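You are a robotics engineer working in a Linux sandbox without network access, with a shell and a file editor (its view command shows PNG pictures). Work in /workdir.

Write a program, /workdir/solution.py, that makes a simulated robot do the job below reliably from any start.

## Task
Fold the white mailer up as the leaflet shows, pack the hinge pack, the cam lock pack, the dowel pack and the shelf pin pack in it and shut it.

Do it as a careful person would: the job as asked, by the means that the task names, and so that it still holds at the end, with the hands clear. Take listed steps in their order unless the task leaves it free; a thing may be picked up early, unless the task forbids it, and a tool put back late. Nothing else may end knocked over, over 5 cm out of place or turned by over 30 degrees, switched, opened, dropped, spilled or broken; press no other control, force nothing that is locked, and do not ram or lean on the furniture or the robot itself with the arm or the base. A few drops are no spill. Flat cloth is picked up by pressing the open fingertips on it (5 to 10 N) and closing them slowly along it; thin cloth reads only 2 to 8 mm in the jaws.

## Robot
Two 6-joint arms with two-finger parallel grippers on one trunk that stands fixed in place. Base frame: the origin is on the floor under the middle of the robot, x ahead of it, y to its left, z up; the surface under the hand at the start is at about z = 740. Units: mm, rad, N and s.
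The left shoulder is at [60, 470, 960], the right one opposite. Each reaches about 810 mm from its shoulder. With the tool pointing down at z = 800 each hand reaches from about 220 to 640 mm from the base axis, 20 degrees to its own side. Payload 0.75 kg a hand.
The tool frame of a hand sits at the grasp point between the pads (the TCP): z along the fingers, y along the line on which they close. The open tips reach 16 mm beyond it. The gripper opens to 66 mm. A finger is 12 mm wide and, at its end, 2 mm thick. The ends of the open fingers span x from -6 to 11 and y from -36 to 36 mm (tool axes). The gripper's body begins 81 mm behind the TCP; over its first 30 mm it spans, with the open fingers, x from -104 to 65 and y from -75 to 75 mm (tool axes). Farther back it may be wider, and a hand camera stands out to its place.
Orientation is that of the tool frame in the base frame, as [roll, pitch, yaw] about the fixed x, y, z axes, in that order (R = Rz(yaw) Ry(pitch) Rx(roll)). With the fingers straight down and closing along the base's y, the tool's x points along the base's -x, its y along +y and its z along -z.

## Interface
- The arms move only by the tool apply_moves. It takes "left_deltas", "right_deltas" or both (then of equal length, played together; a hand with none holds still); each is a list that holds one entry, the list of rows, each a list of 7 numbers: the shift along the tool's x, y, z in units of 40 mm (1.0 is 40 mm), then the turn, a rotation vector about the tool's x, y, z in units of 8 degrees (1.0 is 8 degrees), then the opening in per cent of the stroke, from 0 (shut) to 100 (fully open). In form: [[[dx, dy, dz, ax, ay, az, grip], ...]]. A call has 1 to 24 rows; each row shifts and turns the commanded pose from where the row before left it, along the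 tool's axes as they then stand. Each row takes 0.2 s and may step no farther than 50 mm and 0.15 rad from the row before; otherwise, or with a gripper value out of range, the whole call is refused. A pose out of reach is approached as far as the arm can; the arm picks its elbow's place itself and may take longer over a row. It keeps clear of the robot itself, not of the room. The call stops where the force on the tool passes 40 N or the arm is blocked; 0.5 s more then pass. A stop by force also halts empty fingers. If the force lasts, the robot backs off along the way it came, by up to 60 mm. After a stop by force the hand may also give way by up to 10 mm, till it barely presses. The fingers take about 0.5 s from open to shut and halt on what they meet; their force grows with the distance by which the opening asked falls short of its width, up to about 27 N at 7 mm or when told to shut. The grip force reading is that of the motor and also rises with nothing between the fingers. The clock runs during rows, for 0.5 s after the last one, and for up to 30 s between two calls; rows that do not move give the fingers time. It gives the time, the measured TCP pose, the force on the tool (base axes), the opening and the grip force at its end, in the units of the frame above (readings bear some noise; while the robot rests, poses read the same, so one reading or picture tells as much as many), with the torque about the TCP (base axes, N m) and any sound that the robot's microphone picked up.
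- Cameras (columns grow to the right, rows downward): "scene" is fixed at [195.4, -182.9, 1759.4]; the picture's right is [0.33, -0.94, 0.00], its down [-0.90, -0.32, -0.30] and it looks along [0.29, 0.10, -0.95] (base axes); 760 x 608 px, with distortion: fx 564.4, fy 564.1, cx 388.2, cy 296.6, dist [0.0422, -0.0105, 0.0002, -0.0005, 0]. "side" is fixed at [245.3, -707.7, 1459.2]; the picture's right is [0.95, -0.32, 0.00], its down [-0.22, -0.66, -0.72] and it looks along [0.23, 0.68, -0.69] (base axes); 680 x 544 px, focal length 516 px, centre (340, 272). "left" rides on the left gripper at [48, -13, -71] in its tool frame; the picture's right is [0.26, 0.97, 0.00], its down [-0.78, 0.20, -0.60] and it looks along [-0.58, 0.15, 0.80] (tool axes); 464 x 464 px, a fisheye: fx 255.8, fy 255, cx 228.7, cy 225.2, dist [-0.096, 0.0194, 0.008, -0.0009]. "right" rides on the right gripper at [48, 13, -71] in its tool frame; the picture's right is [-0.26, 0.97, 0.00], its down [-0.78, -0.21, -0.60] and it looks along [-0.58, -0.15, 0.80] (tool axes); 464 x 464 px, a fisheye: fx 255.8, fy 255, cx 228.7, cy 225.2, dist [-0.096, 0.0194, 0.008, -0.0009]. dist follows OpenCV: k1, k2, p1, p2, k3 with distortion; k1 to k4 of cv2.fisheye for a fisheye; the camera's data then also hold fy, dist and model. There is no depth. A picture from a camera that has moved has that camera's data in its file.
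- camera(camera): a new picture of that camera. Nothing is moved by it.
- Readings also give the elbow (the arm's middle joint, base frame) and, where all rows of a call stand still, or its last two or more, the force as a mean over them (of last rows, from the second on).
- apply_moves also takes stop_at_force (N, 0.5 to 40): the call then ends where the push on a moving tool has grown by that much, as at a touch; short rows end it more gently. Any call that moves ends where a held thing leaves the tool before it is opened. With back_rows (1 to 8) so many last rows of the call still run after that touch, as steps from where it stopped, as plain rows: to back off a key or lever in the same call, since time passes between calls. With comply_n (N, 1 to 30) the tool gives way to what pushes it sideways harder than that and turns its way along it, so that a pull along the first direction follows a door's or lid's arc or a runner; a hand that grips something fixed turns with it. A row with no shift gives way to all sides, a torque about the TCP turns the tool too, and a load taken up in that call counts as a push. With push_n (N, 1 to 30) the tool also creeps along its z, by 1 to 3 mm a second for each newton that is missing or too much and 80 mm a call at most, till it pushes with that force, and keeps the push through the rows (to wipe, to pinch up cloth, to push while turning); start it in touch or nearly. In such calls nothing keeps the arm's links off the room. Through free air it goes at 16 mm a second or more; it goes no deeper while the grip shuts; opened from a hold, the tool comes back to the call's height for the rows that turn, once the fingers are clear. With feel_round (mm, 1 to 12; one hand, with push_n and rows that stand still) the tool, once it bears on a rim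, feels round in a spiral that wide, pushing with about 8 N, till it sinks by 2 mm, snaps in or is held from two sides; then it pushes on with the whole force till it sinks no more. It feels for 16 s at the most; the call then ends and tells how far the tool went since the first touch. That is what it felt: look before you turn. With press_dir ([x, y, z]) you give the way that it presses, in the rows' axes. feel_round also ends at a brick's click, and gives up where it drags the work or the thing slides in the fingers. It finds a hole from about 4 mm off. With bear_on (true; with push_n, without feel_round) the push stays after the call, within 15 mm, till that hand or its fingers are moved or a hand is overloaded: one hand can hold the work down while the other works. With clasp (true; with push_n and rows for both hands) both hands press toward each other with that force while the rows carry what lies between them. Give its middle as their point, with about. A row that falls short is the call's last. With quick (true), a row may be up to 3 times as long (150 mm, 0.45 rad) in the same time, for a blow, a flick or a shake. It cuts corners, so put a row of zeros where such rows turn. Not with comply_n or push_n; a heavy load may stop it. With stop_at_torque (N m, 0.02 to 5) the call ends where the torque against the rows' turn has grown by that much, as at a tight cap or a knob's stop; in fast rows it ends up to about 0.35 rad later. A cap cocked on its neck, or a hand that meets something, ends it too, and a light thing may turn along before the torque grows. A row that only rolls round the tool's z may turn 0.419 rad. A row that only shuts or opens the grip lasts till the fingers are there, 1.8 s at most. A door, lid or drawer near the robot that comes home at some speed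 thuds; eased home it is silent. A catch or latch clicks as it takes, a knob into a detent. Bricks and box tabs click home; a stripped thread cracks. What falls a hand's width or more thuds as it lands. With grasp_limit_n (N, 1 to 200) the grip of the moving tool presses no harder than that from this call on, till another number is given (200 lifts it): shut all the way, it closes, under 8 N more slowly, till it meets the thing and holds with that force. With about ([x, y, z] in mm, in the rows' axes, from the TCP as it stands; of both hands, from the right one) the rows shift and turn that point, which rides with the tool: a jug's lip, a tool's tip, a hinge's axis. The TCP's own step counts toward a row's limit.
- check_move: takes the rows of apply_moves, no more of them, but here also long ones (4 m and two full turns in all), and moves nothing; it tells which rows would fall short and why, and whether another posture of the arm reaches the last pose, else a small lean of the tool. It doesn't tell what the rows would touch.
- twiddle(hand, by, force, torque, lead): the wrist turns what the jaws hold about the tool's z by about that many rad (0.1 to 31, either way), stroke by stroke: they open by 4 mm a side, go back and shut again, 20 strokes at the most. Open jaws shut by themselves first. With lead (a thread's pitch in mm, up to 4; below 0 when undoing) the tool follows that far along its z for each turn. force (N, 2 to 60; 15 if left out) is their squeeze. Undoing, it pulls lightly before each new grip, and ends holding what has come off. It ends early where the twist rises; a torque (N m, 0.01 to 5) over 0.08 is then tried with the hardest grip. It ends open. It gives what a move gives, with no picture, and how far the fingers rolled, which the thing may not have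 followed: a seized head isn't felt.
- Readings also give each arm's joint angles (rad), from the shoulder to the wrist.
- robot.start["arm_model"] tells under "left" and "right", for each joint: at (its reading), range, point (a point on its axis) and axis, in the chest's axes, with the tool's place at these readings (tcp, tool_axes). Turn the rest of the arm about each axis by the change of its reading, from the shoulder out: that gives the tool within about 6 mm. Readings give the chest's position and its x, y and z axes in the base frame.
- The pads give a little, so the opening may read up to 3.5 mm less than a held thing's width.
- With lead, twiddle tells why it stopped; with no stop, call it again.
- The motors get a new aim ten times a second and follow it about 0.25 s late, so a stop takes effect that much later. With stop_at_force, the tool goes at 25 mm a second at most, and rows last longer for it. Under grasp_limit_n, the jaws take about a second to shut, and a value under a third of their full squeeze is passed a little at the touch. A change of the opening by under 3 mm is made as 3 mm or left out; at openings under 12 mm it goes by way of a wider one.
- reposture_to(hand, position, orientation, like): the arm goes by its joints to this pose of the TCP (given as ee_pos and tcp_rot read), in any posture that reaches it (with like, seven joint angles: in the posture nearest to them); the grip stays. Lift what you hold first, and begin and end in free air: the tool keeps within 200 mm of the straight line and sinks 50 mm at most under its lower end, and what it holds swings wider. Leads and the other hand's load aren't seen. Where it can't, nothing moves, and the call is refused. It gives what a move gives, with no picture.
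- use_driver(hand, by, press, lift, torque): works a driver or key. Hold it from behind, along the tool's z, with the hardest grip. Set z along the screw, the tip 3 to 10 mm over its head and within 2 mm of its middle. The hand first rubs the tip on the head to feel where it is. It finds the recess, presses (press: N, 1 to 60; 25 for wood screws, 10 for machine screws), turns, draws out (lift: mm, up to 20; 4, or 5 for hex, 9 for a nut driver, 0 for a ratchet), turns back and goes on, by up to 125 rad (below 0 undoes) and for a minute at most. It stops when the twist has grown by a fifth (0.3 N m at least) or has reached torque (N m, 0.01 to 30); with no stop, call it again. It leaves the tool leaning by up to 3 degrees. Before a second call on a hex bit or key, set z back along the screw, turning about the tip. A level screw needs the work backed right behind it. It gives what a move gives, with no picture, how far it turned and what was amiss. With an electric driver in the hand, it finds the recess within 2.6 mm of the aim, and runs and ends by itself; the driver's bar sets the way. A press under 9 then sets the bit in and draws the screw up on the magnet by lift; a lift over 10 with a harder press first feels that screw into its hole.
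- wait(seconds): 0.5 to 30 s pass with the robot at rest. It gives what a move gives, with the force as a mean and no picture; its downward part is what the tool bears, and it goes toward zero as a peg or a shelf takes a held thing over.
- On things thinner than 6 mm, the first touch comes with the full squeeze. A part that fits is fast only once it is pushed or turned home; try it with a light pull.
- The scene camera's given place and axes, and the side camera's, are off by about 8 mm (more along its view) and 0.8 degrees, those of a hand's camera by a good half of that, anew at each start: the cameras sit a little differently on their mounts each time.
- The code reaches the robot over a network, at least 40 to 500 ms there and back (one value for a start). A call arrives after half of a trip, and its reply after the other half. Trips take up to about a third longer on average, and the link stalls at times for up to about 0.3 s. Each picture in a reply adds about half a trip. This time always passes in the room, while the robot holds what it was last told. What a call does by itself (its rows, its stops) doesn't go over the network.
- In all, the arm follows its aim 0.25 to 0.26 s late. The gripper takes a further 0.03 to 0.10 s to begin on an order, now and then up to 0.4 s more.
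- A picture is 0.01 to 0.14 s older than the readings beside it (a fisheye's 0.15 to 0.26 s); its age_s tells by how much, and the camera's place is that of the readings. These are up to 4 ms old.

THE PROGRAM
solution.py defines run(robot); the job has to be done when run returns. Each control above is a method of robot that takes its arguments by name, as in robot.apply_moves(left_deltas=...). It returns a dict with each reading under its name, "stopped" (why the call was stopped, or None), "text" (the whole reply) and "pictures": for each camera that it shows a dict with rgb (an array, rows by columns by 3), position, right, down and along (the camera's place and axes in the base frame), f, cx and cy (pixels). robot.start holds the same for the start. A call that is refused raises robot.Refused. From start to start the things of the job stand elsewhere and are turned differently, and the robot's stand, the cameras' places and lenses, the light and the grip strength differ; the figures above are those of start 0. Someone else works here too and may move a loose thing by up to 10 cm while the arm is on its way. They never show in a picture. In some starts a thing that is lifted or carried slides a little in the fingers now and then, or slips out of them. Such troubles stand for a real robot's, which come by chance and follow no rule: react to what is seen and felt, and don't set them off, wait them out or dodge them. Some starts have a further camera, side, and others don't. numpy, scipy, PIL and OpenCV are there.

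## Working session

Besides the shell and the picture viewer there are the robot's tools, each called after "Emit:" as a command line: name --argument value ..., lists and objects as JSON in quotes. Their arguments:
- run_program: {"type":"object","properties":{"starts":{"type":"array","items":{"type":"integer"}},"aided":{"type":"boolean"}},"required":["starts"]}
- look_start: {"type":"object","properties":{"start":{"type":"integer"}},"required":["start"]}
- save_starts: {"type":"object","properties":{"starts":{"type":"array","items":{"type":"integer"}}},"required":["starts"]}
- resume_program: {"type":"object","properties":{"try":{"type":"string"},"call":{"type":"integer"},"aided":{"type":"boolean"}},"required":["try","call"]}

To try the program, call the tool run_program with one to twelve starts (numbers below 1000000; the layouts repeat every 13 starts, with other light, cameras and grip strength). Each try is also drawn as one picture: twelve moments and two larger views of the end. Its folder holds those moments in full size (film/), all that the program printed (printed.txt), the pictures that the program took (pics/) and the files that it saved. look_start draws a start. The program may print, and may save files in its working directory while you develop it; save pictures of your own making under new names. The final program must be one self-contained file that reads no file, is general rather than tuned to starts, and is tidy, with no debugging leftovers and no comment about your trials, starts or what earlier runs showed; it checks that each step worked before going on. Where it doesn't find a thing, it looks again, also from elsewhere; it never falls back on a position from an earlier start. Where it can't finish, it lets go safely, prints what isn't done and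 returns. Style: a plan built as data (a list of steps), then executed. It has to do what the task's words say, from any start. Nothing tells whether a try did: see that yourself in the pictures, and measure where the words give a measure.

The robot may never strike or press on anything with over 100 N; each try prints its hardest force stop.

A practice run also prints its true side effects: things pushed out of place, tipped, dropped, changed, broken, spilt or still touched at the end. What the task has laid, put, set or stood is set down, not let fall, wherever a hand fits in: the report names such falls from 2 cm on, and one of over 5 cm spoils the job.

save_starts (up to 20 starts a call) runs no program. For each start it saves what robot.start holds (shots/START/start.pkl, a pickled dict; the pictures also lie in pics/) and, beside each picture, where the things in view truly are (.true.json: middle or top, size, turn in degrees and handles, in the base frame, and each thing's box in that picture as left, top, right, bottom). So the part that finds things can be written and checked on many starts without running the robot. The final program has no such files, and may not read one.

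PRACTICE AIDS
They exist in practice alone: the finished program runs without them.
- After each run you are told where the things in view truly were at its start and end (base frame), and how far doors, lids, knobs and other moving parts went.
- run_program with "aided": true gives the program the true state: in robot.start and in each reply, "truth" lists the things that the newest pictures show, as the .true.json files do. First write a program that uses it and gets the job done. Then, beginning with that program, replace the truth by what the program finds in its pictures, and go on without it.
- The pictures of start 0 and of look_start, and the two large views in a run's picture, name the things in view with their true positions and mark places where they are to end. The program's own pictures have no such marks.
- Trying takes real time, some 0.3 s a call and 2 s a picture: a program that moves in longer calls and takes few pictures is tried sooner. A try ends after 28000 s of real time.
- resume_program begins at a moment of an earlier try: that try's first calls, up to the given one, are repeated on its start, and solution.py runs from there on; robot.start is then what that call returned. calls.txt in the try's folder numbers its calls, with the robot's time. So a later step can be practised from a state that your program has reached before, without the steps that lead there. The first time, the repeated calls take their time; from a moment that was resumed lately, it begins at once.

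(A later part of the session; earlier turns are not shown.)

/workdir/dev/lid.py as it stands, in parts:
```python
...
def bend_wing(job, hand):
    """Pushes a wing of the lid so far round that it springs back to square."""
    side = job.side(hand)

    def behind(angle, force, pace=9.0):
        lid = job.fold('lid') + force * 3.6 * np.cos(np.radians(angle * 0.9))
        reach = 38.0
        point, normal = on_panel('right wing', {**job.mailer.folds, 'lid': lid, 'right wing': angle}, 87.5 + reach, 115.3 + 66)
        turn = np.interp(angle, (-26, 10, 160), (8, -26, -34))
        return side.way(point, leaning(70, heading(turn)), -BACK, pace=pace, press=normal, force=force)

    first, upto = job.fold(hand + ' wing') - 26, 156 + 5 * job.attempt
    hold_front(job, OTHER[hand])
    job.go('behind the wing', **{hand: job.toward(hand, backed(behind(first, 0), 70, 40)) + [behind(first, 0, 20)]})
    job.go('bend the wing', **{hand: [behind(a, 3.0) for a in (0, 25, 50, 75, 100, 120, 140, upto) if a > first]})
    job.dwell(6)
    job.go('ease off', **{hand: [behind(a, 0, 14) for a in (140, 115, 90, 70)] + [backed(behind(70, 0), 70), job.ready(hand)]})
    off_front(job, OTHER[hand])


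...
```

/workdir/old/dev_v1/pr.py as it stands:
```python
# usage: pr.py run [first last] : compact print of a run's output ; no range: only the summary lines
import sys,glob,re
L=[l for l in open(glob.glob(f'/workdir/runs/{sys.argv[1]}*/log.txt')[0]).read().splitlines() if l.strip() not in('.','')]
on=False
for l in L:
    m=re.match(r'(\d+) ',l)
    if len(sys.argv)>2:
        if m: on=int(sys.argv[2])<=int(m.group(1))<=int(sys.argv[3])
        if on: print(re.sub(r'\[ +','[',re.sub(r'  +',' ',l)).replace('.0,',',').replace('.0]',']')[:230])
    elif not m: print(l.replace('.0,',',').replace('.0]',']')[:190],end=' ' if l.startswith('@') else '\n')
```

View /workdir/runs/068_start12/film.png

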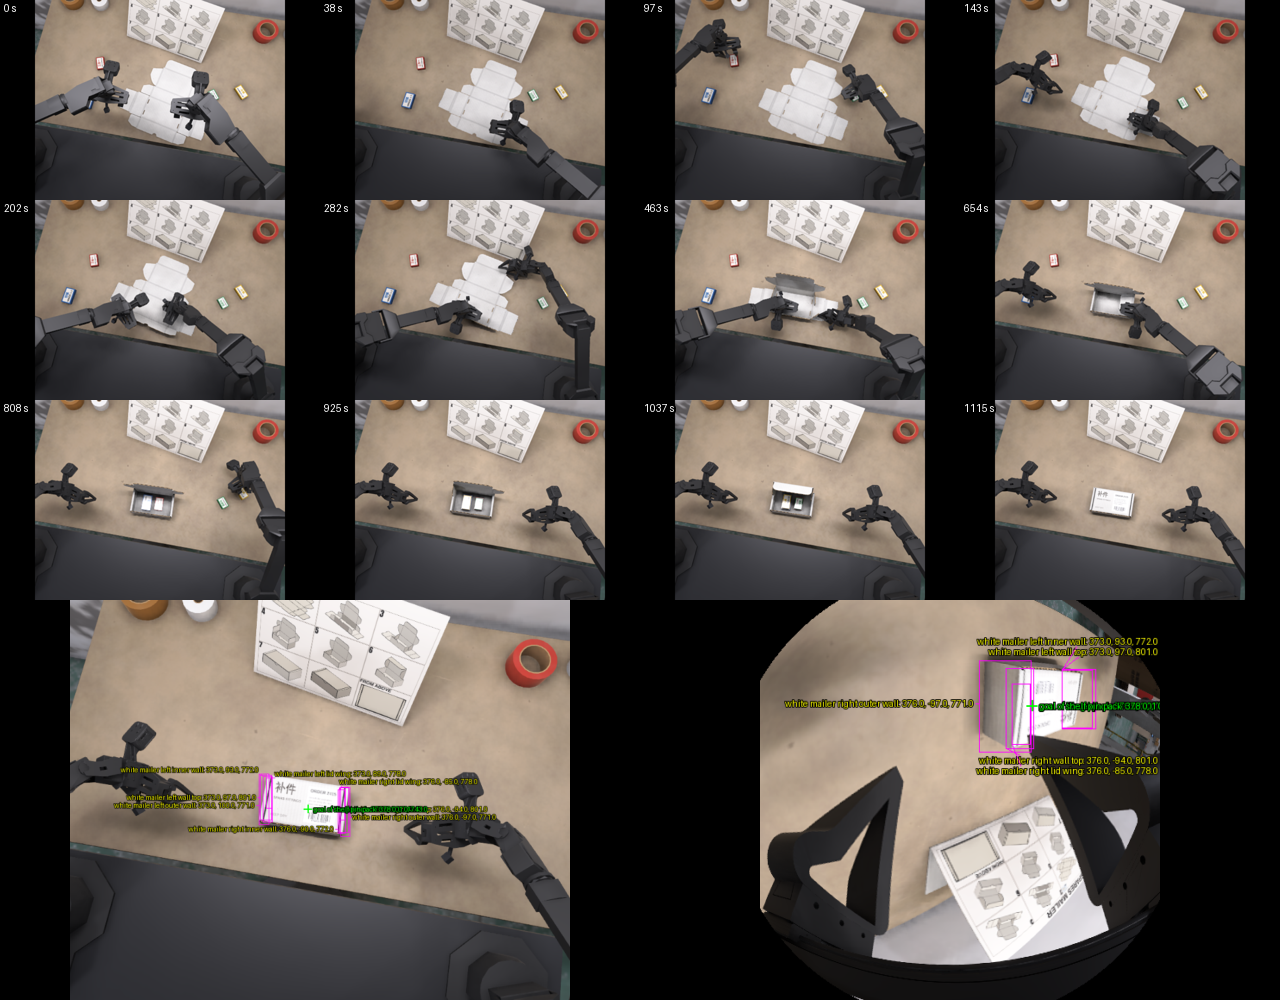

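```bash
cd /workdir; sed -i 's/reach = 38.0/reach = np.interp(angle, (100, 150), (37, 42))/; s/- 26, 156 + 5 \* job.attempt/- 26, 159 + 4 * job.attempt/' dev/lid.py; python3 dev/pr.py 067_start1 @9 22 -l | sed 's/ t0//; s/ 741\]/]/' | cut -c1-210; grep -h -B3 -A2 "held thing" runs/066_start0/log.txt | cut -c1-120 | head -12; cat runs/067_start1/printed.txt | tail -3; ls runs/067_start1 runs/067_start1/film
```

```text
== 067_start1
252 over the pack | l [-436 -60 60] e[-1 -3 -2] F[1 1 1] o66 M[368 4] -89 lid=7
254 grip | l [-439 -61 19] e[0 -1 0] F[2 3 -4] o44 M[368 4] -89 lid=7
 [255] ['stopped in row 21 (left hand): the held thing left the tool; the commanded pose is now the measured one']
255 carry | l [-352 -30 56] e[0 0 0] F[2 2 -2] o0 M[368 4] -89
Trouble while trying to pack the hinge pack: carry: stopped in row 21 (left hand): the held thing left the tool; the commanded pose is now the measured one.
256 let go | l [-353 -30 56] e[-1 0 0] F[0 1 2] o24 M[368 4] -89
257 let go | r [251 -35 152] e[0 1 -1] F[0 0 0] o66 M[368 4] -89
258 draw back | l [-350 -37 76] e[0 -1 1] F[0 1 -3] o24 M[368 4] -89
259 draw back | l [-344 -57 145] e[0 0 4] F[-1 0 -4] o24 M[368 4] -89 lid=7
260 draw back | l [-252 -31 148] e[-2 -1 -2] F[-3 -2 0] o24 M[368 4] -89
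261 draw back | l [-250 -31 151] e[0 -1 1] F[1 3 -2] o24 M[368 4] -89
263 draw back | r [261 -38 167] e[-2 0 -1] F[0 0 -3] o66 M[368 4] -89
264 draw back | r [303 -46 224] e[0 0 -1] F[0 0 -3] o66 M[368 4] -89 lid=7
265 draw back | r [251 -31 150] e[1 -1 0] F[2 -4 1] o66 M[368 4] -89
266 draw back | r [250 -31 149] e[0 -1 -1] F[0 -4 0] o66 M[368 4] -89
 see 271 c0.51 M(364 3 -89) off(-4 -1 -0.1) lid=7
273 over the tray | l [-28 -25 98] e[0 0 -2] F[-6 -2 0] o50 M[368 4] -89 lid=7
276 away | l [-249 -30 151] e[1 0 1] F[1 3 0] o50 M[368 4] -89
278 over the tray | r [-28 -24 101] e[0 1 1] F[6 -2 0] o50 M[368 4] -89 lid=7
281 away | r [249 -32 148] e[-1 -2 -2] F[-2 4 -2] o50 M[368 4] -89
285 over the pack | l [-358 -36 59] e[0 -2 -3] F[-1 1 2] o66 M[368 4] -89 lid=7
287 grip | l [-363 -40 21] e[-1 -2 2] F[1 4 -4] o44 M[368 4] -89 lid=7
@1 find the packs: call 41, 69 s, attempts 1 h:(682 162 13 s0.68)T[683 164 751] c:(479 328 -59 s1.00)T[479 331 749] d:(3
42 over the pack | l [-378  150   57] e[-0 -1 -5] F[-0 -3  2] o66  M[339 -84 741] -121 t0 
44 grip | l [-379  149   12] e[-1 -2 -7] F[ 0 11 -4] o44  M[339 -84 741] -121 t0 
   [45] ['stopped in row 4 (left hand): the held thing left the tool; the commanded pose is now the measured one']
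45 carry | l [-392  126   36] e[0 0 0] F[ 1 -2 -0] o0  M[339 -84 741] -121 t0 
Trouble while trying to make room: carry: stopped in row 4 (left hand): the held thing left the tool; the commanded pose
46 let go | l [-392  126   36] e[ 0 -0 -0] F[-0 -0 -1] o24  M[339 -84 741] -121 t0 
47 let go | r [362 165 245] e[0 0 0] F[-0  0  0] o66  M[339 -84 741] -121 t0 
UNFINISHED at 17 tuck the lid in it did not work in 4 attempts
runs/067_start1:
calls.txt
ck_0.pkl
ck_1.pkl
ck_10.pkl
ck_11.pkl
ck_12.pkl
ck_13.pkl
ck_14.pkl
ck_15.pkl
ck_16.pkl
ck_2.pkl
ck_3.pkl
ck_4.pkl
ck_5.pkl
ck_6.pkl
ck_7.pkl
ck_8.pkl
ck_9.pkl
film
film.png
log.txt
pics
pics.pkl
printed.txt
solution.py

runs/067_start1/film:
00_0s.png
01_63s.png
02_103s.png
03_189s.png
04_292s.png
05_483s.png
06_587s.png
07_742s.png
08_890s.png
09_1098s.png
10_1190s.png
11_1265s.png
```

```bash
cd /workdir; ls; ls dev; wc -l dev/*.py; ls runs | tail -5
```

```text
dev
old
pics
runs
shots
solution.py
start0
tmp
base.py
build.py
calib.py
cam.py
carry.py
devrt.py
dry.py
e1.py
head.py
job.py
kin.py
lid.py
mailer.py
motion.py
packs.py
plan.py
pr.py
show.py
steps.py
track.py
view.py
vision.py
whole.py
    21 dev/base.py
    12 dev/build.py
   112 dev/calib.py
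    60 dev/cam.py
   190 dev/carry.py
   105 dev/devrt.py
   103 dev/dry.py
     1 dev/e1.py
    24 dev/head.py
   146 dev/job.py
   127 dev/kin.py
    97 dev/lid.py
    92 dev/mailer.py
   181 dev/motion.py
    62 dev/packs.py
   102 dev/plan.py
    19 dev/pr.py
    11 dev/show.py
   310 dev/steps.py
   185 dev/track.py
    11 dev/view.py
   115 dev/vision.py
     1 dev/whole.py
  2087 total
067_start3
067_start5
067_start7
067_start9
068_start12
```

```bash
cd /workdir; cat dev/plan.py; cat dev/lid.py
```

```text
# ---------------------------------------------------------------- checking
def mailer_found(job):
    return job.mailer is not None


def packs_found(job):
    return all(job.packs.get(name) for name in PACKS)


def room_made(job):
    search_packs(job, *PACKS)
    job.observe()
    return all(lies_aside(job, name) for name in PACKS)


def folded(job, folds):
    """folds: for each crease that has been worked on, the angle to hope for and the least that will do."""
    job.observe({name: usual for name, (usual, _) in folds.items()})
    return all(least is None or job.fold(name) >= least for name, (_, least) in folds.items())


def latched(job, hand):
    """The narrow top of a rolled wall hardly shows, so the folds on both sides of it are judged together."""
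    wall = [hand + part for part in (' outer', ' top', ' inner', ' front ear', ' back ear')]
    job.observe({**dict.fromkeys(wall, 90), 'front': 89, 'back': 89})
    if job.fold(wall[0]) < 84 or job.fold(wall[1]) + job.fold(wall[2]) < 164:
        return False
    job.mailer = job.mailer.folded(dict.fromkeys(wall, 90.0))
    return True


def stowed(job, name, place):
    """In the tray's shade a faint match will do, if it is where the pack was set down."""
    spot, best = spot_in_tray(job, place), None
    for view in views_of_tray(job, spot):
        pack = find_pack(view, name, {CARD, spot.level})
        pack = pack and in_tray(job, name, pack)
        if pack and pack.score > CLEARLY_SEEN:
            best = pack
            break
        if pack and np.hypot(pack.x - spot.x, pack.y - spot.y) < 12 and (best is None or pack.score > best.score):
            best = pack
    if best is None:
        search_packs(job, name)
        return False
    job.stowed[name] = best
    return True


# ---------------------------------------------------------------- the plan
# A step: what it does, where the mailer has to lie for it, the action and the check, each with its arguments.
Step = namedtuple('Step', 'what place action check')
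ATTEMPTS = 4
PLAN = [
    Step('find the mailer', None, (calibrate,), (mailer_found,)),
    Step('find the packs', None, (search_packs, *PACKS), (packs_found,)),
    Step('make room', None, (make_room,), (room_made,)),
    Step('raise the front wall', ASKEW, (raise_front, 'left'), (folded, {'front': (48, 30), 'left front ear': (18, None)})),
    Step('set the front wall upright', ASKEW, (set_front, 'left'), (folded, {'front': (84, 76), 'left front ear': (-18, None)})),
    Step('raise the back wall', ASKEW, (raise_back, 'right'), (folded, {'back': (82, 72), 'lid': (9, None)})),
    *[Step('turn the %s ears in' % hand, SQUARE, (turn_ears, hand), (folded, {
        hand + ' front ear': (80, 62), hand + ' back ear': (80, 62), 'front': (80, None), 'back': (78, None)})) for hand in HANDS],
    *[Step('roll the %s side wall' % hand, SQUARE, (roll_side, hand), (latched, hand)) for hand in HANDS],
    *[Step('pack the ' + name, SQUARE, (stow_pack, name, place), (stowed, name, place)) for name, place in (
        ('hinge pack', -28.0), ('cam lock pack', 30.0), ('dowel pack', 'hinge pack'), ('shelf pin pack', 'cam lock pack'))],
    Step('fold the left wing', SQUARE, (bend_wing, 'left'), (folded, {'left wing': (95, 88)})),
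    Step('fold the tuck flap', SQUARE, (bend_flap, 'right'), (folded, {'flap': (52, 42)})),
    Step('fold the right wing', SQUARE, (bend_wing, 'right'), (folded, {'right wing': (95, 88)})),
    Step('tuck the lid in', None, (tuck_lid, 'right'), (folded, {'lid': (80, 68), 'flap': (98, 84)})),
    Step('press the lid shut', None, (press_lid, 'right'), (folded, {'lid': (90, 88), 'flap': (90, None)})),
]


def carry_out(job, step):
    """Tries a step till its check holds."""
    (action, *arguments), (check, *wanted) = step.action, step.check
    for job.attempt in range(ATTEMPTS):
        try:
            if step.place:
                bring_mailer(job, step.place)
            action(job, *arguments)
        except Mishap as mishap:
            print('Trouble while trying to %s: %s.' % (step.what, mishap))
            job.retreat()
        if check(job, *wanted):
            return
    raise Unfinished('it did not work in %d attempts' % ATTEMPTS)


def run(robot):
    job = Job(robot)
    for number, step in enumerate(PLAN):
        try:
            carry_out(job, step)
        except (Mishap, Unfinished) as trouble:
            with suppress(Mishap):
                job.retreat()
            print('Could not %s: %s.' % (step.what, trouble))
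            print('Not done: %s.' % '; '.join(step.what for step in PLAN[number:]))
            return
    print('The mailer is folded, packed and shut.')

# ---------------------------------------------------------------- shutting the lid
def bend_wing(job, hand):
    """Pushes a wing of the lid so far round that it springs back to square."""
    side = job.side(hand)

    def behind(angle, force, pace=9.0):
        lid = job.fold('lid') + force * 3.6 * np.cos(np.radians(angle * 0.9))
        reach = np.interp(angle, (100, 150), (37, 42))
        point, normal = on_panel('right wing', {**job.mailer.folds, 'lid': lid, 'right wing': angle}, 87.5 + reach, 115.3 + 66)
        turn = np.interp(angle, (-26, 10, 160), (8, -26, -34))
        return side.way(point, leaning(70, heading(turn)), -BACK, pace=pace, press=normal, force=force)

    first, upto = job.fold(hand + ' wing') - 26, 159 + 4 * job.attempt
    hold_front(job, OTHER[hand])
    job.go('behind the wing', **{hand: job.toward(hand, backed(behind(first, 0), 70, 40)) + [behind(first, 0, 20)]})
    job.go('bend the wing', **{hand: [behind(a, 3.0) for a in (0, 25, 50, 75, 100, 120, 140, upto) if a > first]})
    job.dwell(6)
    job.go('ease off', **{hand: [behind(a, 0, 14) for a in (140, 115, 90, 70)] + [backed(behind(70, 0), 70), job.ready(hand)]})
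    off_front(job, OTHER[hand])


def bend_flap(job, hand):
    """Pinches the tuck flap by its corner and turns it over."""
    side, first = job.side(hand), job.fold('flap')

    def pinch(angle, grip=0.0, pace=10.0):
        folds = {**job.mailer.folds, 'flap': angle}
        along = Mailer(0, 0, 0, folds).along(BACK, 'flap')
        return side.way(on_panel('flap', folds, 54, 225.5 + 17, 0.0)[0], 0.47 * along + 0.88 * OUT, along, grip, pace=pace)

    hold_front(job, OTHER[hand])
    job.go('pinch the flap', **{hand: job.toward(hand, backed(pinch(first, 40), 100, 30)) + [pinch(first, 40, 15)] * 2 + [pinch(first)] * 3})
    job.go('bend the flap', sliding=True, **{hand: [pinch(a, pace=20) for a in (20, 40, 60, 80, 94 + 4 * job.attempt) if a > first]})
    job.dwell(4)
    job.go('ease off', sliding=True, **{hand: [pinch(a, pace=30) for a in (75, 52)] + [pinch(52, 24)] * 3})
    job.go('off the flap', **{hand: [backed(pinch(52, 24), 70, 15)] + job.away(hand, pinch(52))})
    off_front(job, OTHER[hand])


def pin_wall(job, hand):
    """Feels for the top of a side wall, from the outside in, and bears down on it."""
    side = job.side(hand)

    def on_top(x, z, force=0.0, pace=5.0):
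        return side.way((x, -15, z), leaning(44, OUT), -BACK, pace=pace, press=-UP, force=force)

    job.go('beside the wall', **{hand: job.toward(hand, backed(on_top(95, 76), 60, 40)) + [on_top(95, 76, pace=15)]})
    for x in (94.5, 91.0):
        job.follow('pin the wall', hand, [on_top(x, 70), on_top(x, 66), on_top(x, 61.5, 4), on_top(x, 61.5, 14)])
        if side.place_of(job.body.arms[hand].tip())[2] > 55:
            return
        job.go('off the wall', **{hand: [on_top(108, 50), on_top(108, 76)]})
    raise Mishap('the top of the side wall was missed')


def tuck_lid(job, hand, x=-28.0):
    """The jaws go over the lid's front crease: one finger steers the tuck flap in while the other brings the lid down."""
    side = job.side(hand)

    def jaws(point, finger, lean, grip, push):
        wrist = leaning(lean, -BACK) + 0.3 * OUT
        way = side.way(point, wrist, np.cross(wrist, leaning(90 + lean, -BACK)), grip, finger, 7.0)
        return way._replace(push=side.axes @ (0.0, *push))

    def on_flap(lid, flap, push=(0.0, 0.0)):
        lean = lid - np.degrees(np.arccos((29 * np.sin(np.radians(flap)) + 2) / 42))
        return jaws(on_panel('flap', {'back': 90, 'lid': lid, 'flap': flap}, x, 225.5 + 29)[0], -BACK, max(lean, 0), 42.0, push)

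    def on_lid(lid, lean, grip, force):
        point, normal = on_panel('lid', {'back': 90, 'lid': lid}, x, 225.5 - 40)
        return jaws(point, BACK, lean, grip, force * normal[1:])

    pin_wall(job, OTHER[hand])
    first = on_flap(job.fold('lid'), job.fold('flap'))
    over = lifted(first, 22, 30)
    job.go('over the flap', **{hand: job.toward(hand, over._replace(p=over.p + side.axes @ (190, -20, 0))) + [over, lifted(first, 6, 10)]})
    job.follow('steer the flap in', hand, [on_flap(*pose) for pose in (
        (10, 68), (18, 77, (0, -1)), (27, 86, (0, -2)), (36, 95, (0, -2)), (44, 104, (2, -3)), (50, 112, (3, -3)), (55, 117, (3, -3)),
        (60, 118, (3, -3)), (65, 116, (3, -3)), (69, 112, (2, -3))) if pose[0] > job.fold('lid')])
    job.follow('bring the lid down', hand, [on_lid(70, 20, 54, 5), on_lid(71, 16, 66, 6), on_lid(76, 10, 66, 7), on_lid(80, 6, 66, 8)])
    job.go('off the lid', **{hand: [lifted(job.here(hand), 6, 4), lifted(job.here(hand), 75, 12), job.ready(hand)]})
    job.let_go(OTHER[hand])


def press_lid(job, hand):
    side, lid = job.side(hand), job.fold('lid')

    def on_lid(angle, force):
        point = on_panel('lid', {'back': 90, 'lid': angle}, 20, 225.5 - 16)[0]
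        return side.way(point, leaning(12, OUT), -BACK, pace=6, press=-UP, force=force)

    job.go('over the lid', **{hand: job.toward(hand, lifted(on_lid(lid, 0), 40)) + [lifted(on_lid(lid, 0), 6, 12)]})
    job.follow('press the lid home', hand, [on_lid(angle, force + job.attempt) for angle, force in ((82, 2), (87, 3), (90, 4), (90.5, 4))])
    job.dwell(8)
    job.go('off the lid', **{hand: [lifted(job.here(hand), 4, 4), lifted(job.here(hand), 60, 20), job.ready(hand)]})
    job.dwell(10)
```

```bash
cd /workdir; cat dev/carry.py; cat dev/job.py
```

```text
# ---------------------------------------------------------------- handling the packs
PACK_LEAN, PACK_BITE, CLEARLY_SEEN = 20.0, 7.0, 0.55
HAND_CORNERS = np.array([(-104, 0, -96), (65, 0, -76), (30, 77, -97), (30, -77, -97), (-30, 77, -97), (-30, -77, -97)])


def hand_for(pack):
    return 'left' if pack.y > 0 else 'right'


def corners_of(name, pack):
    length, width, _ = PACKS[name][0]
    return np.array([(u * length / 2, v * width / 2, 0) for u in (-1, 0, 1) for v in (-1, 1)]) @ rz(pack.yaw).T + (pack.x, pack.y, 0)


def in_tray(job, name, pack, margin=0.0):
    """A pack in the blank's coordinates, if it lies between the tray's walls."""
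    p, R = job.mailer.frame()
    x, y, _ = (np.array([pack.x, pack.y, 0]) - p) @ R
    pack = pack._replace(x=x, y=y, yaw=pack.yaw - job.mailer.yaw)
    inside = np.all(np.abs(corners_of(name, pack)[:, :2]) < np.array([90, 57]) + margin)
    return pack if inside and job.fold('right inner') > 45 else None


def search_packs(job, *names):
    """Looks for packs on the table, from ever new places, till each has been seen clearly."""
    found = {}
    for view in job.body.look_round():
        for name in names:
            pack = find_pack(view, name)
            if pack and not in_tray(job, name, pack, 25.0) and (name not in found or pack.score > found[name].score):
                found[name] = pack
        if all(name in found and found[name].score > CLEARLY_SEEN for name in names):
            break
    for name in names:
        job.packs[name] = found.get(name)


def pack_grip(name, pack, yaw, lean):
    """The open jaws round a pack, with the hand camera toward one of its ends and the wrist leaning to the other.
    At the longest stretch they take it by its near end."""
    ahead = rz(yaw) @ OUT
    point = np.array([pack.x, pack.y, TABLE + pack.level + PACK_BITE]) + (18.0 if lean < -40 else 0.0) * ahead
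    return Way(point, aimed(-leaning(lean, -ahead), ahead), min(PACKS[name][0][1] + 20, 66.0), 10.0)


def ease_of(arm, way):
    """How much room (about rad) a grip and the way down to it leave to the joints' stops and the robot's platform."""
    corners = way.p + HAND_CORNERS @ way.R.T
    platform = np.min(np.maximum(corners[:, 0] - 181, corners[:, 2] - 839)) / 100
    return min(arm.room(way.p, way.R), arm.room(way.p + 70 * UP, way.R), platform, 0.3)


def choose_grip(job, name, leans):
    """The first lean at which a pack is within easy reach, and the better of its two ends."""
    pack = job.packs[name]
    arm = job.body.arms[hand_for(pack)]
    for lean in leans:
        ease, yaw = max((ease_of(arm, pack_grip(name, pack, yaw, lean)), yaw) for yaw in (pack.yaw, pack.yaw + np.pi))
        if ease > 0.05:
            return yaw, lean
    return None


def holds(job, hand, name):
    return -5 < job.body.opening(hand) - PACKS[name][0][1] < 3


def take_pack(job, name, leans):
    """Looks at a pack from just above, grips and lifts it. Gives the hand, and the pack's place and the lean of that grip."""
    for _ in range(4):
        pack = job.packs[name]
        choice = pack and choose_grip(job, name, leans)
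        if not choice:
            break
        hand, (yaw, lean) = hand_for(pack), choice
        above = lifted(pack_grip(name, pack, yaw, lean), 55, 15)
        job.go('over the pack', **{hand: job.travel(hand, above) + [above] * 2})
        seen = find_pack(job.body.look(hand), name)
        if seen is None or seen.score < 0.5:
            search_packs(job, name)
            continue
        turn = (seen.yaw - yaw + np.pi / 2) % np.pi - np.pi / 2
        job.packs[name] = seen = seen._replace(yaw=yaw + turn)
        if np.hypot(seen.x - pack.x, seen.y - pack.y) < 15 and abs(turn) < 0.25:
            around = pack_grip(name, seen, seen.yaw, lean)
            shut = around._replace(grip=0.0)
            job.go('grip', **{hand: [lifted(around, 30, 10), around, around] + [shut] * 4 + [lifted(shut, 12, 6)]})
            if holds(job, hand, name):
                return hand, seen, lean
            job.go('off the pack', **{hand: [around, around, above]})
    raise Mishap('the %s could not be picked up' % name)


def carry_pack(job, hand, name, origin, ways, goal):
    """Carries the held pack along the way points and sets it down. Where the way is blocked, it is put back."""
    ways = [way._replace(grip=0.0) for way in ways]

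    def set_down(way):
        shut = way._replace(grip=0.0)
        job.go('set down', **{hand: [lifted(shut, 8, 10), lifted(shut, 0, 3)] + [shut._replace(push=-3 * UP)] * 2})
        job.go('let go', **{hand: [way._replace(grip=PACKS[name][0][1] + 9)] * 3})

    try:
        job.go('carry', **{hand: ways})
    except Mishap:
        if holds(job, hand, name):
            nearest = np.argmin([np.linalg.norm(way.p - job.here(hand).p) for way in ways])
            job.go('carry back', **{hand: ways[nearest::-1]})
            set_down(origin)
        raise
    if not holds(job, hand, name):
        raise Mishap('the %s slipped out of the fingers' % name)
    set_down(goal)


def in_the_way(name, pack):
    """Whether a pack lies where the blank or the hands pass low over the table."""
    x, y, _ = np.abs(corners_of(name, pack).T)
    return bool(np.any((x < 635) & (y < 292) | (np.abs(x - 335) < 50) & (y < 378)))


def free_spot(job, hand, name, lean):
    """The nearest place that is out of the way and where the held pack is easy to take again."""
    pack, arm = job.packs[name], job.body.arms[hand]
    others = [other for key, other in job.packs.items() if key != name and other]
    spots = [Pack(x, -y * SIDE[hand], pack.yaw + turn) for x in range(280, 581, 20) for y in range(320, 481, 20)
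             for turn in np.radians(np.arange(-90, 91, 30))]
    for spot in sorted(spots, key=lambda s: np.hypot(s.x - pack.x, s.y - pack.y) + 30 * abs(s.yaw - pack.yaw)):
        if (not any(in_the_way(name, spot._replace(x=spot.x + dx, y=spot.y + 10 * SIDE[hand])) for dx in (-8, 8))
                and all(np.hypot(spot.x - other.x, spot.y - other.y) > 105 for other in others)
                and ease_of(arm, pack_grip(name, spot, spot.yaw, lean)) > 0.15
                and max(ease_of(arm, pack_grip(name, spot, spot.yaw + turn, PACK_LEAN)) for turn in (0, np.pi)) > 0.25):
            return spot
    return pack


def set_aside(job, name):
    """Moves a pack to a better place on the table."""
    hand, pack, lean = take_pack(job, name, [5, PACK_LEAN, -15, 35, -30, -45])
    job.packs[name] = spot = free_spot(job, hand, name, lean)
    origin, goal = (pack_grip(name, place, place.yaw, lean) for place in (pack, spot))
    carry_pack(job, hand, name, origin, [lifted(origin, 32, 10), lifted(goal, 32, 20)], goal)
    job.go('off the pack', **{hand: [lifted(job.here(hand), 55, 15)]})


def lies_aside(job, name):
    return bool(job.packs[name] and not in_the_way(name, job.packs[name]) and choose_grip(job, name, [PACK_LEAN]))


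def make_room(job):
    for name in PACKS:
        if job.packs[name] and not lies_aside(job, name):
            set_aside(job, name)


def spot_in_tray(job, place):
    """place: on the floor at this x of the blank, or on the pack of this name."""
    if place in PACKS:
        return Pack(job.stowed[place].x, 3.0, 0.0, job.stowed[place].level + PACKS[place][0][2])
    return Pack(place, 3.0, 0.0, CARD)


def stow_pack(job, name, place):
    if job.packs[name] and not choose_grip(job, name, [PACK_LEAN]):
        set_aside(job, name)
    hand, pack, lean = take_pack(job, name, [PACK_LEAN])
    side, origin = job.side(hand), pack_grip(name, pack, pack.yaw, lean)
    spot = spot_in_tray(job, place)
    x = spot.x * SIDE[hand]

    def way(x, y, z, pace):
        return side.way((x, y, z), leaning(lean, -BACK), BACK, None, pace=pace)

    into = [way(200, -22, 92, 15), way(x, -22, 92, 20), way(x, -8, 68, 10)]
    goal = way(x, spot.y, spot.level + PACK_BITE, 10)
    carry_pack(job, hand, name, origin, [lifted(origin, 47, 12), way(330, -22, 54, 25), way(230, -22, 54, 25), *into, lifted(goal, 12, 10)], goal)
    job.go('out of the tray', **{hand: into[:0:-1] + job.away(hand, goal)})


def views_of_tray(job, spot):
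    """Pictures of the tray: from round about, then from just above a spot in it."""
    yield from job.observe()
    for hand in HANDS:
        beside, above = (job.side(hand).way((x, -25, 100), leaning(PACK_LEAN, -BACK), BACK, 50.0, pace=25)
                         for x in (200, spot.x * SIDE[hand]))
        job.go('over the tray', **{hand: job.toward(hand, beside) + [above] * 3})
        view = job.body.look(hand)
        job.go('away', **{hand: job.away(hand, beside)})
        yield view
# ---------------------------------------------------------------- working round the mailer
CHISEL = np.array([(x, y, 0) for x in (-5.0, 5.0) for y in (0.0, 2.0)])
ASKEW, SQUARE = Mailer(350, 0, np.radians(-104)), Mailer(370, 0, np.radians(-90))


class Side:
    """The mailer as one hand sees it: x outward on that hand's side, y toward the lid, z above the table."""

    def __init__(self, mailer, hand):
        self.origin = np.array([mailer.x, mailer.y, TABLE])
        self.axes = rz(mailer.yaw) @ np.diag([SIDE[hand], 1.0, 1.0])

    def way(self, point, wrist, camera, grip=0.0, finger=None, pace=30.0, press=None, force=0.0):
        """Brings the finger ends, or the end of the finger on one side, to a point. With press, it is the
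        corner that leads in that direction, and the hand pushes that way with the force."""
        R = aimed(-self.axes @ np.asarray(wrist, float), self.axes @ np.asarray(camera, float))
        p, push = self.origin + self.axes @ np.asarray(point, float), np.zeros(3)
        signs = (1, -1) if finger is None else (np.sign(R[:, 1] @ self.axes @ np.asarray(finger, float)),)
        if finger is not None:
            p = p - R[:, 1] * signs[0] * grip / 2
        if press is not None:
            direction = self.axes @ unit(press)
            p = p - direction * max(np.max(CHISEL * [1, s, 1] @ R.T @ direction) for s in signs)
            push = force * direction
        return Way(p, R, grip, pace, push)

    def place_of(self, way):
        return (way.p - self.origin) @ self.axes

    def spatula(self, point, elevation, turn, pace=10.0, press=None, force=0.0):
        """The lower finger of the open hand, held flat."""
        wrist = leaning(90 - elevation, heading(turn))
        return self.way(point, wrist, np.cross(wrist, UP), 60.0, -UP, pace, press, force)


def on_panel(panel, folds, x, y, face=-1.0):
    """A point on a panel's outer (-1) or inner (1) face as a hand's side sees it, and the direction into the card."""
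    shape = Mailer(0, 0, 0, folds)
    return shape.at((x, y, face * CARD / 2), panel) - TABLE * UP, shape.along(UP, panel)


class Job:
    """What is known of the mailer and the packs, and the moves that all steps share."""

    def __init__(self, robot):
        self.body, self.mailer, self.attempt = Body(robot), None, 0
        self.packs, self.stowed = {}, {}

    def side(self, hand):
        return Side(self.mailer, hand)

    def fold(self, name):
        return self.mailer.folds[name]

    def go(self, doing, **moves):
        try:
            self.body.move(**moves)
        except Mishap as mishap:
            raise Mishap('%s: %s' % (doing, mishap)) from None

    def follow(self, doing, hand, ways):
        """Goes from way point to way point against an unknown load, making up for what the arm gives."""
        arm = self.body.arms[hand]
        try:
            for way in ways:
                self.go(doing, sliding=True, **{hand: [way]})
                arm.trim = np.clip(arm.trim + 0.7 * (arm.aim - arm.reading), -0.04, 0.04)
        finally:
            arm.trim = np.zeros(6)

    def dwell(self, seconds):
        self.body.call('wait', seconds=seconds)

    def here(self, hand):
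        arm = self.body.arms[hand]
        return arm.tip(arm.aim)

    def ready(self, hand):
        """Beside the mailer, where the hand camera sees it."""
        if self.mailer and self.mailer.lies_at(SQUARE, 130, 25):
            way = self.side(hand).way((250, -30, 150), leaning(36, (1, -0.15, 0)), (0.3, -1, 0), None, pace=40)
            if self.body.arms[hand].room(way.p, way.R) > 0.05:
                return way
        return parked(hand)

    def toward(self, hand, way):
        """The way to a pose; a wrist that has far to turn does so beside the mailer."""
        arm = self.body.arms[hand]
        if np.max(np.abs(arm.joints(way.p, way.R) - arm.aim)[3:]) < 1.3:
            return [way]
        return self.away(hand, self.here(hand))[:1] + [way._replace(p=self.ready(hand).p, pace=40), way]

    def travel(self, hand, way):
        """The way to a pose above the table, over everything that lies on it."""
        now = self.here(hand)
        if np.linalg.norm(now.p - way.p) < 40 and np.linalg.norm(rlog(now.R.T @ way.R)) < 0.6:
            return [way]
        return [lifted(now, max(TABLE + 120 - now.p[2], 0)), lifted(way, max(TABLE + 120 - way.p[2], 0), 40), way]

    def away(self, hand, way):
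        ready = self.ready(hand)
        return [ready._replace(R=way.R), ready]

    def hold(self, hand, point, wrist, camera=-BACK, force=20.0, above=10.0, grip=0.0, level=CARD):
        """Pins the card to the table with the finger ends."""
        on, now = self.side(hand).way((*point, level), wrist, camera, grip, pace=5, press=-UP), self.here(hand)
        if np.any(self.body.arms[hand].push):
            way_in = [now, backed(now, 10, 10), lifted(backed(now, 10), 50), lifted(on, 60)]
        else:
            way_in = self.toward(hand, backed(on, 120, 40))
        self.go('hold', **{hand: way_in + [lifted(on, above), on, on._replace(push=-UP * force / 2), on._replace(push=-UP * force)]})

    def let_go(self, hand):
        on = self.here(hand)
        self.go('let go', **{hand: [on, backed(on, 10, 10), backed(on, 120)] + self.away(hand, on)})

    def retreat(self):
        """Lets go of everything and draws both hands back."""
        for hand in HANDS:
            with suppress(Mishap):
                self.go('let go', squeeze=200, **{hand: [self.here(hand)._replace(grip=min(self.body.opening(hand) + 24, 66.0))] * 3})
        for hand in HANDS:
            on = self.here(hand)
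            for way in (backed(on, 20, 10), backed(on, 90), *self.away(hand, on)):
                with suppress(Mishap):
                    self.go('draw back', **{hand: [way]})
            self.body.reposture(hand, self.ready(hand))

    def observe(self, hopes=None):
        """Looks at the mailer from above and from both sides. hopes: the folds that have been worked on. Gives the pictures."""
        hopes = {**({'lid': self.fold('lid')} if self.fold('back') > 20 else {}), **(hopes or {})}
        for stand, reach, degrees in ((self.ready, 21, 8), (parked, 120, 40), (self.ready, 21, 8)):
            self.go('look', **{hand: [stand(hand)._replace(grip=66.0)] * 3 for hand in HANDS})
            views = [self.body.look(camera) for camera in ('scene',) + HANDS]
            mailer, clarity = follow_mailer(views, self.mailer, hopes, reach, degrees)
            if clarity >= LEAST_CLARITY:
                self.mailer = mailer
                if stand is not parked:
                    break
        else:
            raise Unfinished('the mailer cannot be made out')
        for hand, arm in self.body.arms.items():
            if arm.lost:
                self.body.reposture(hand, self.ready(hand))
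        return views
```

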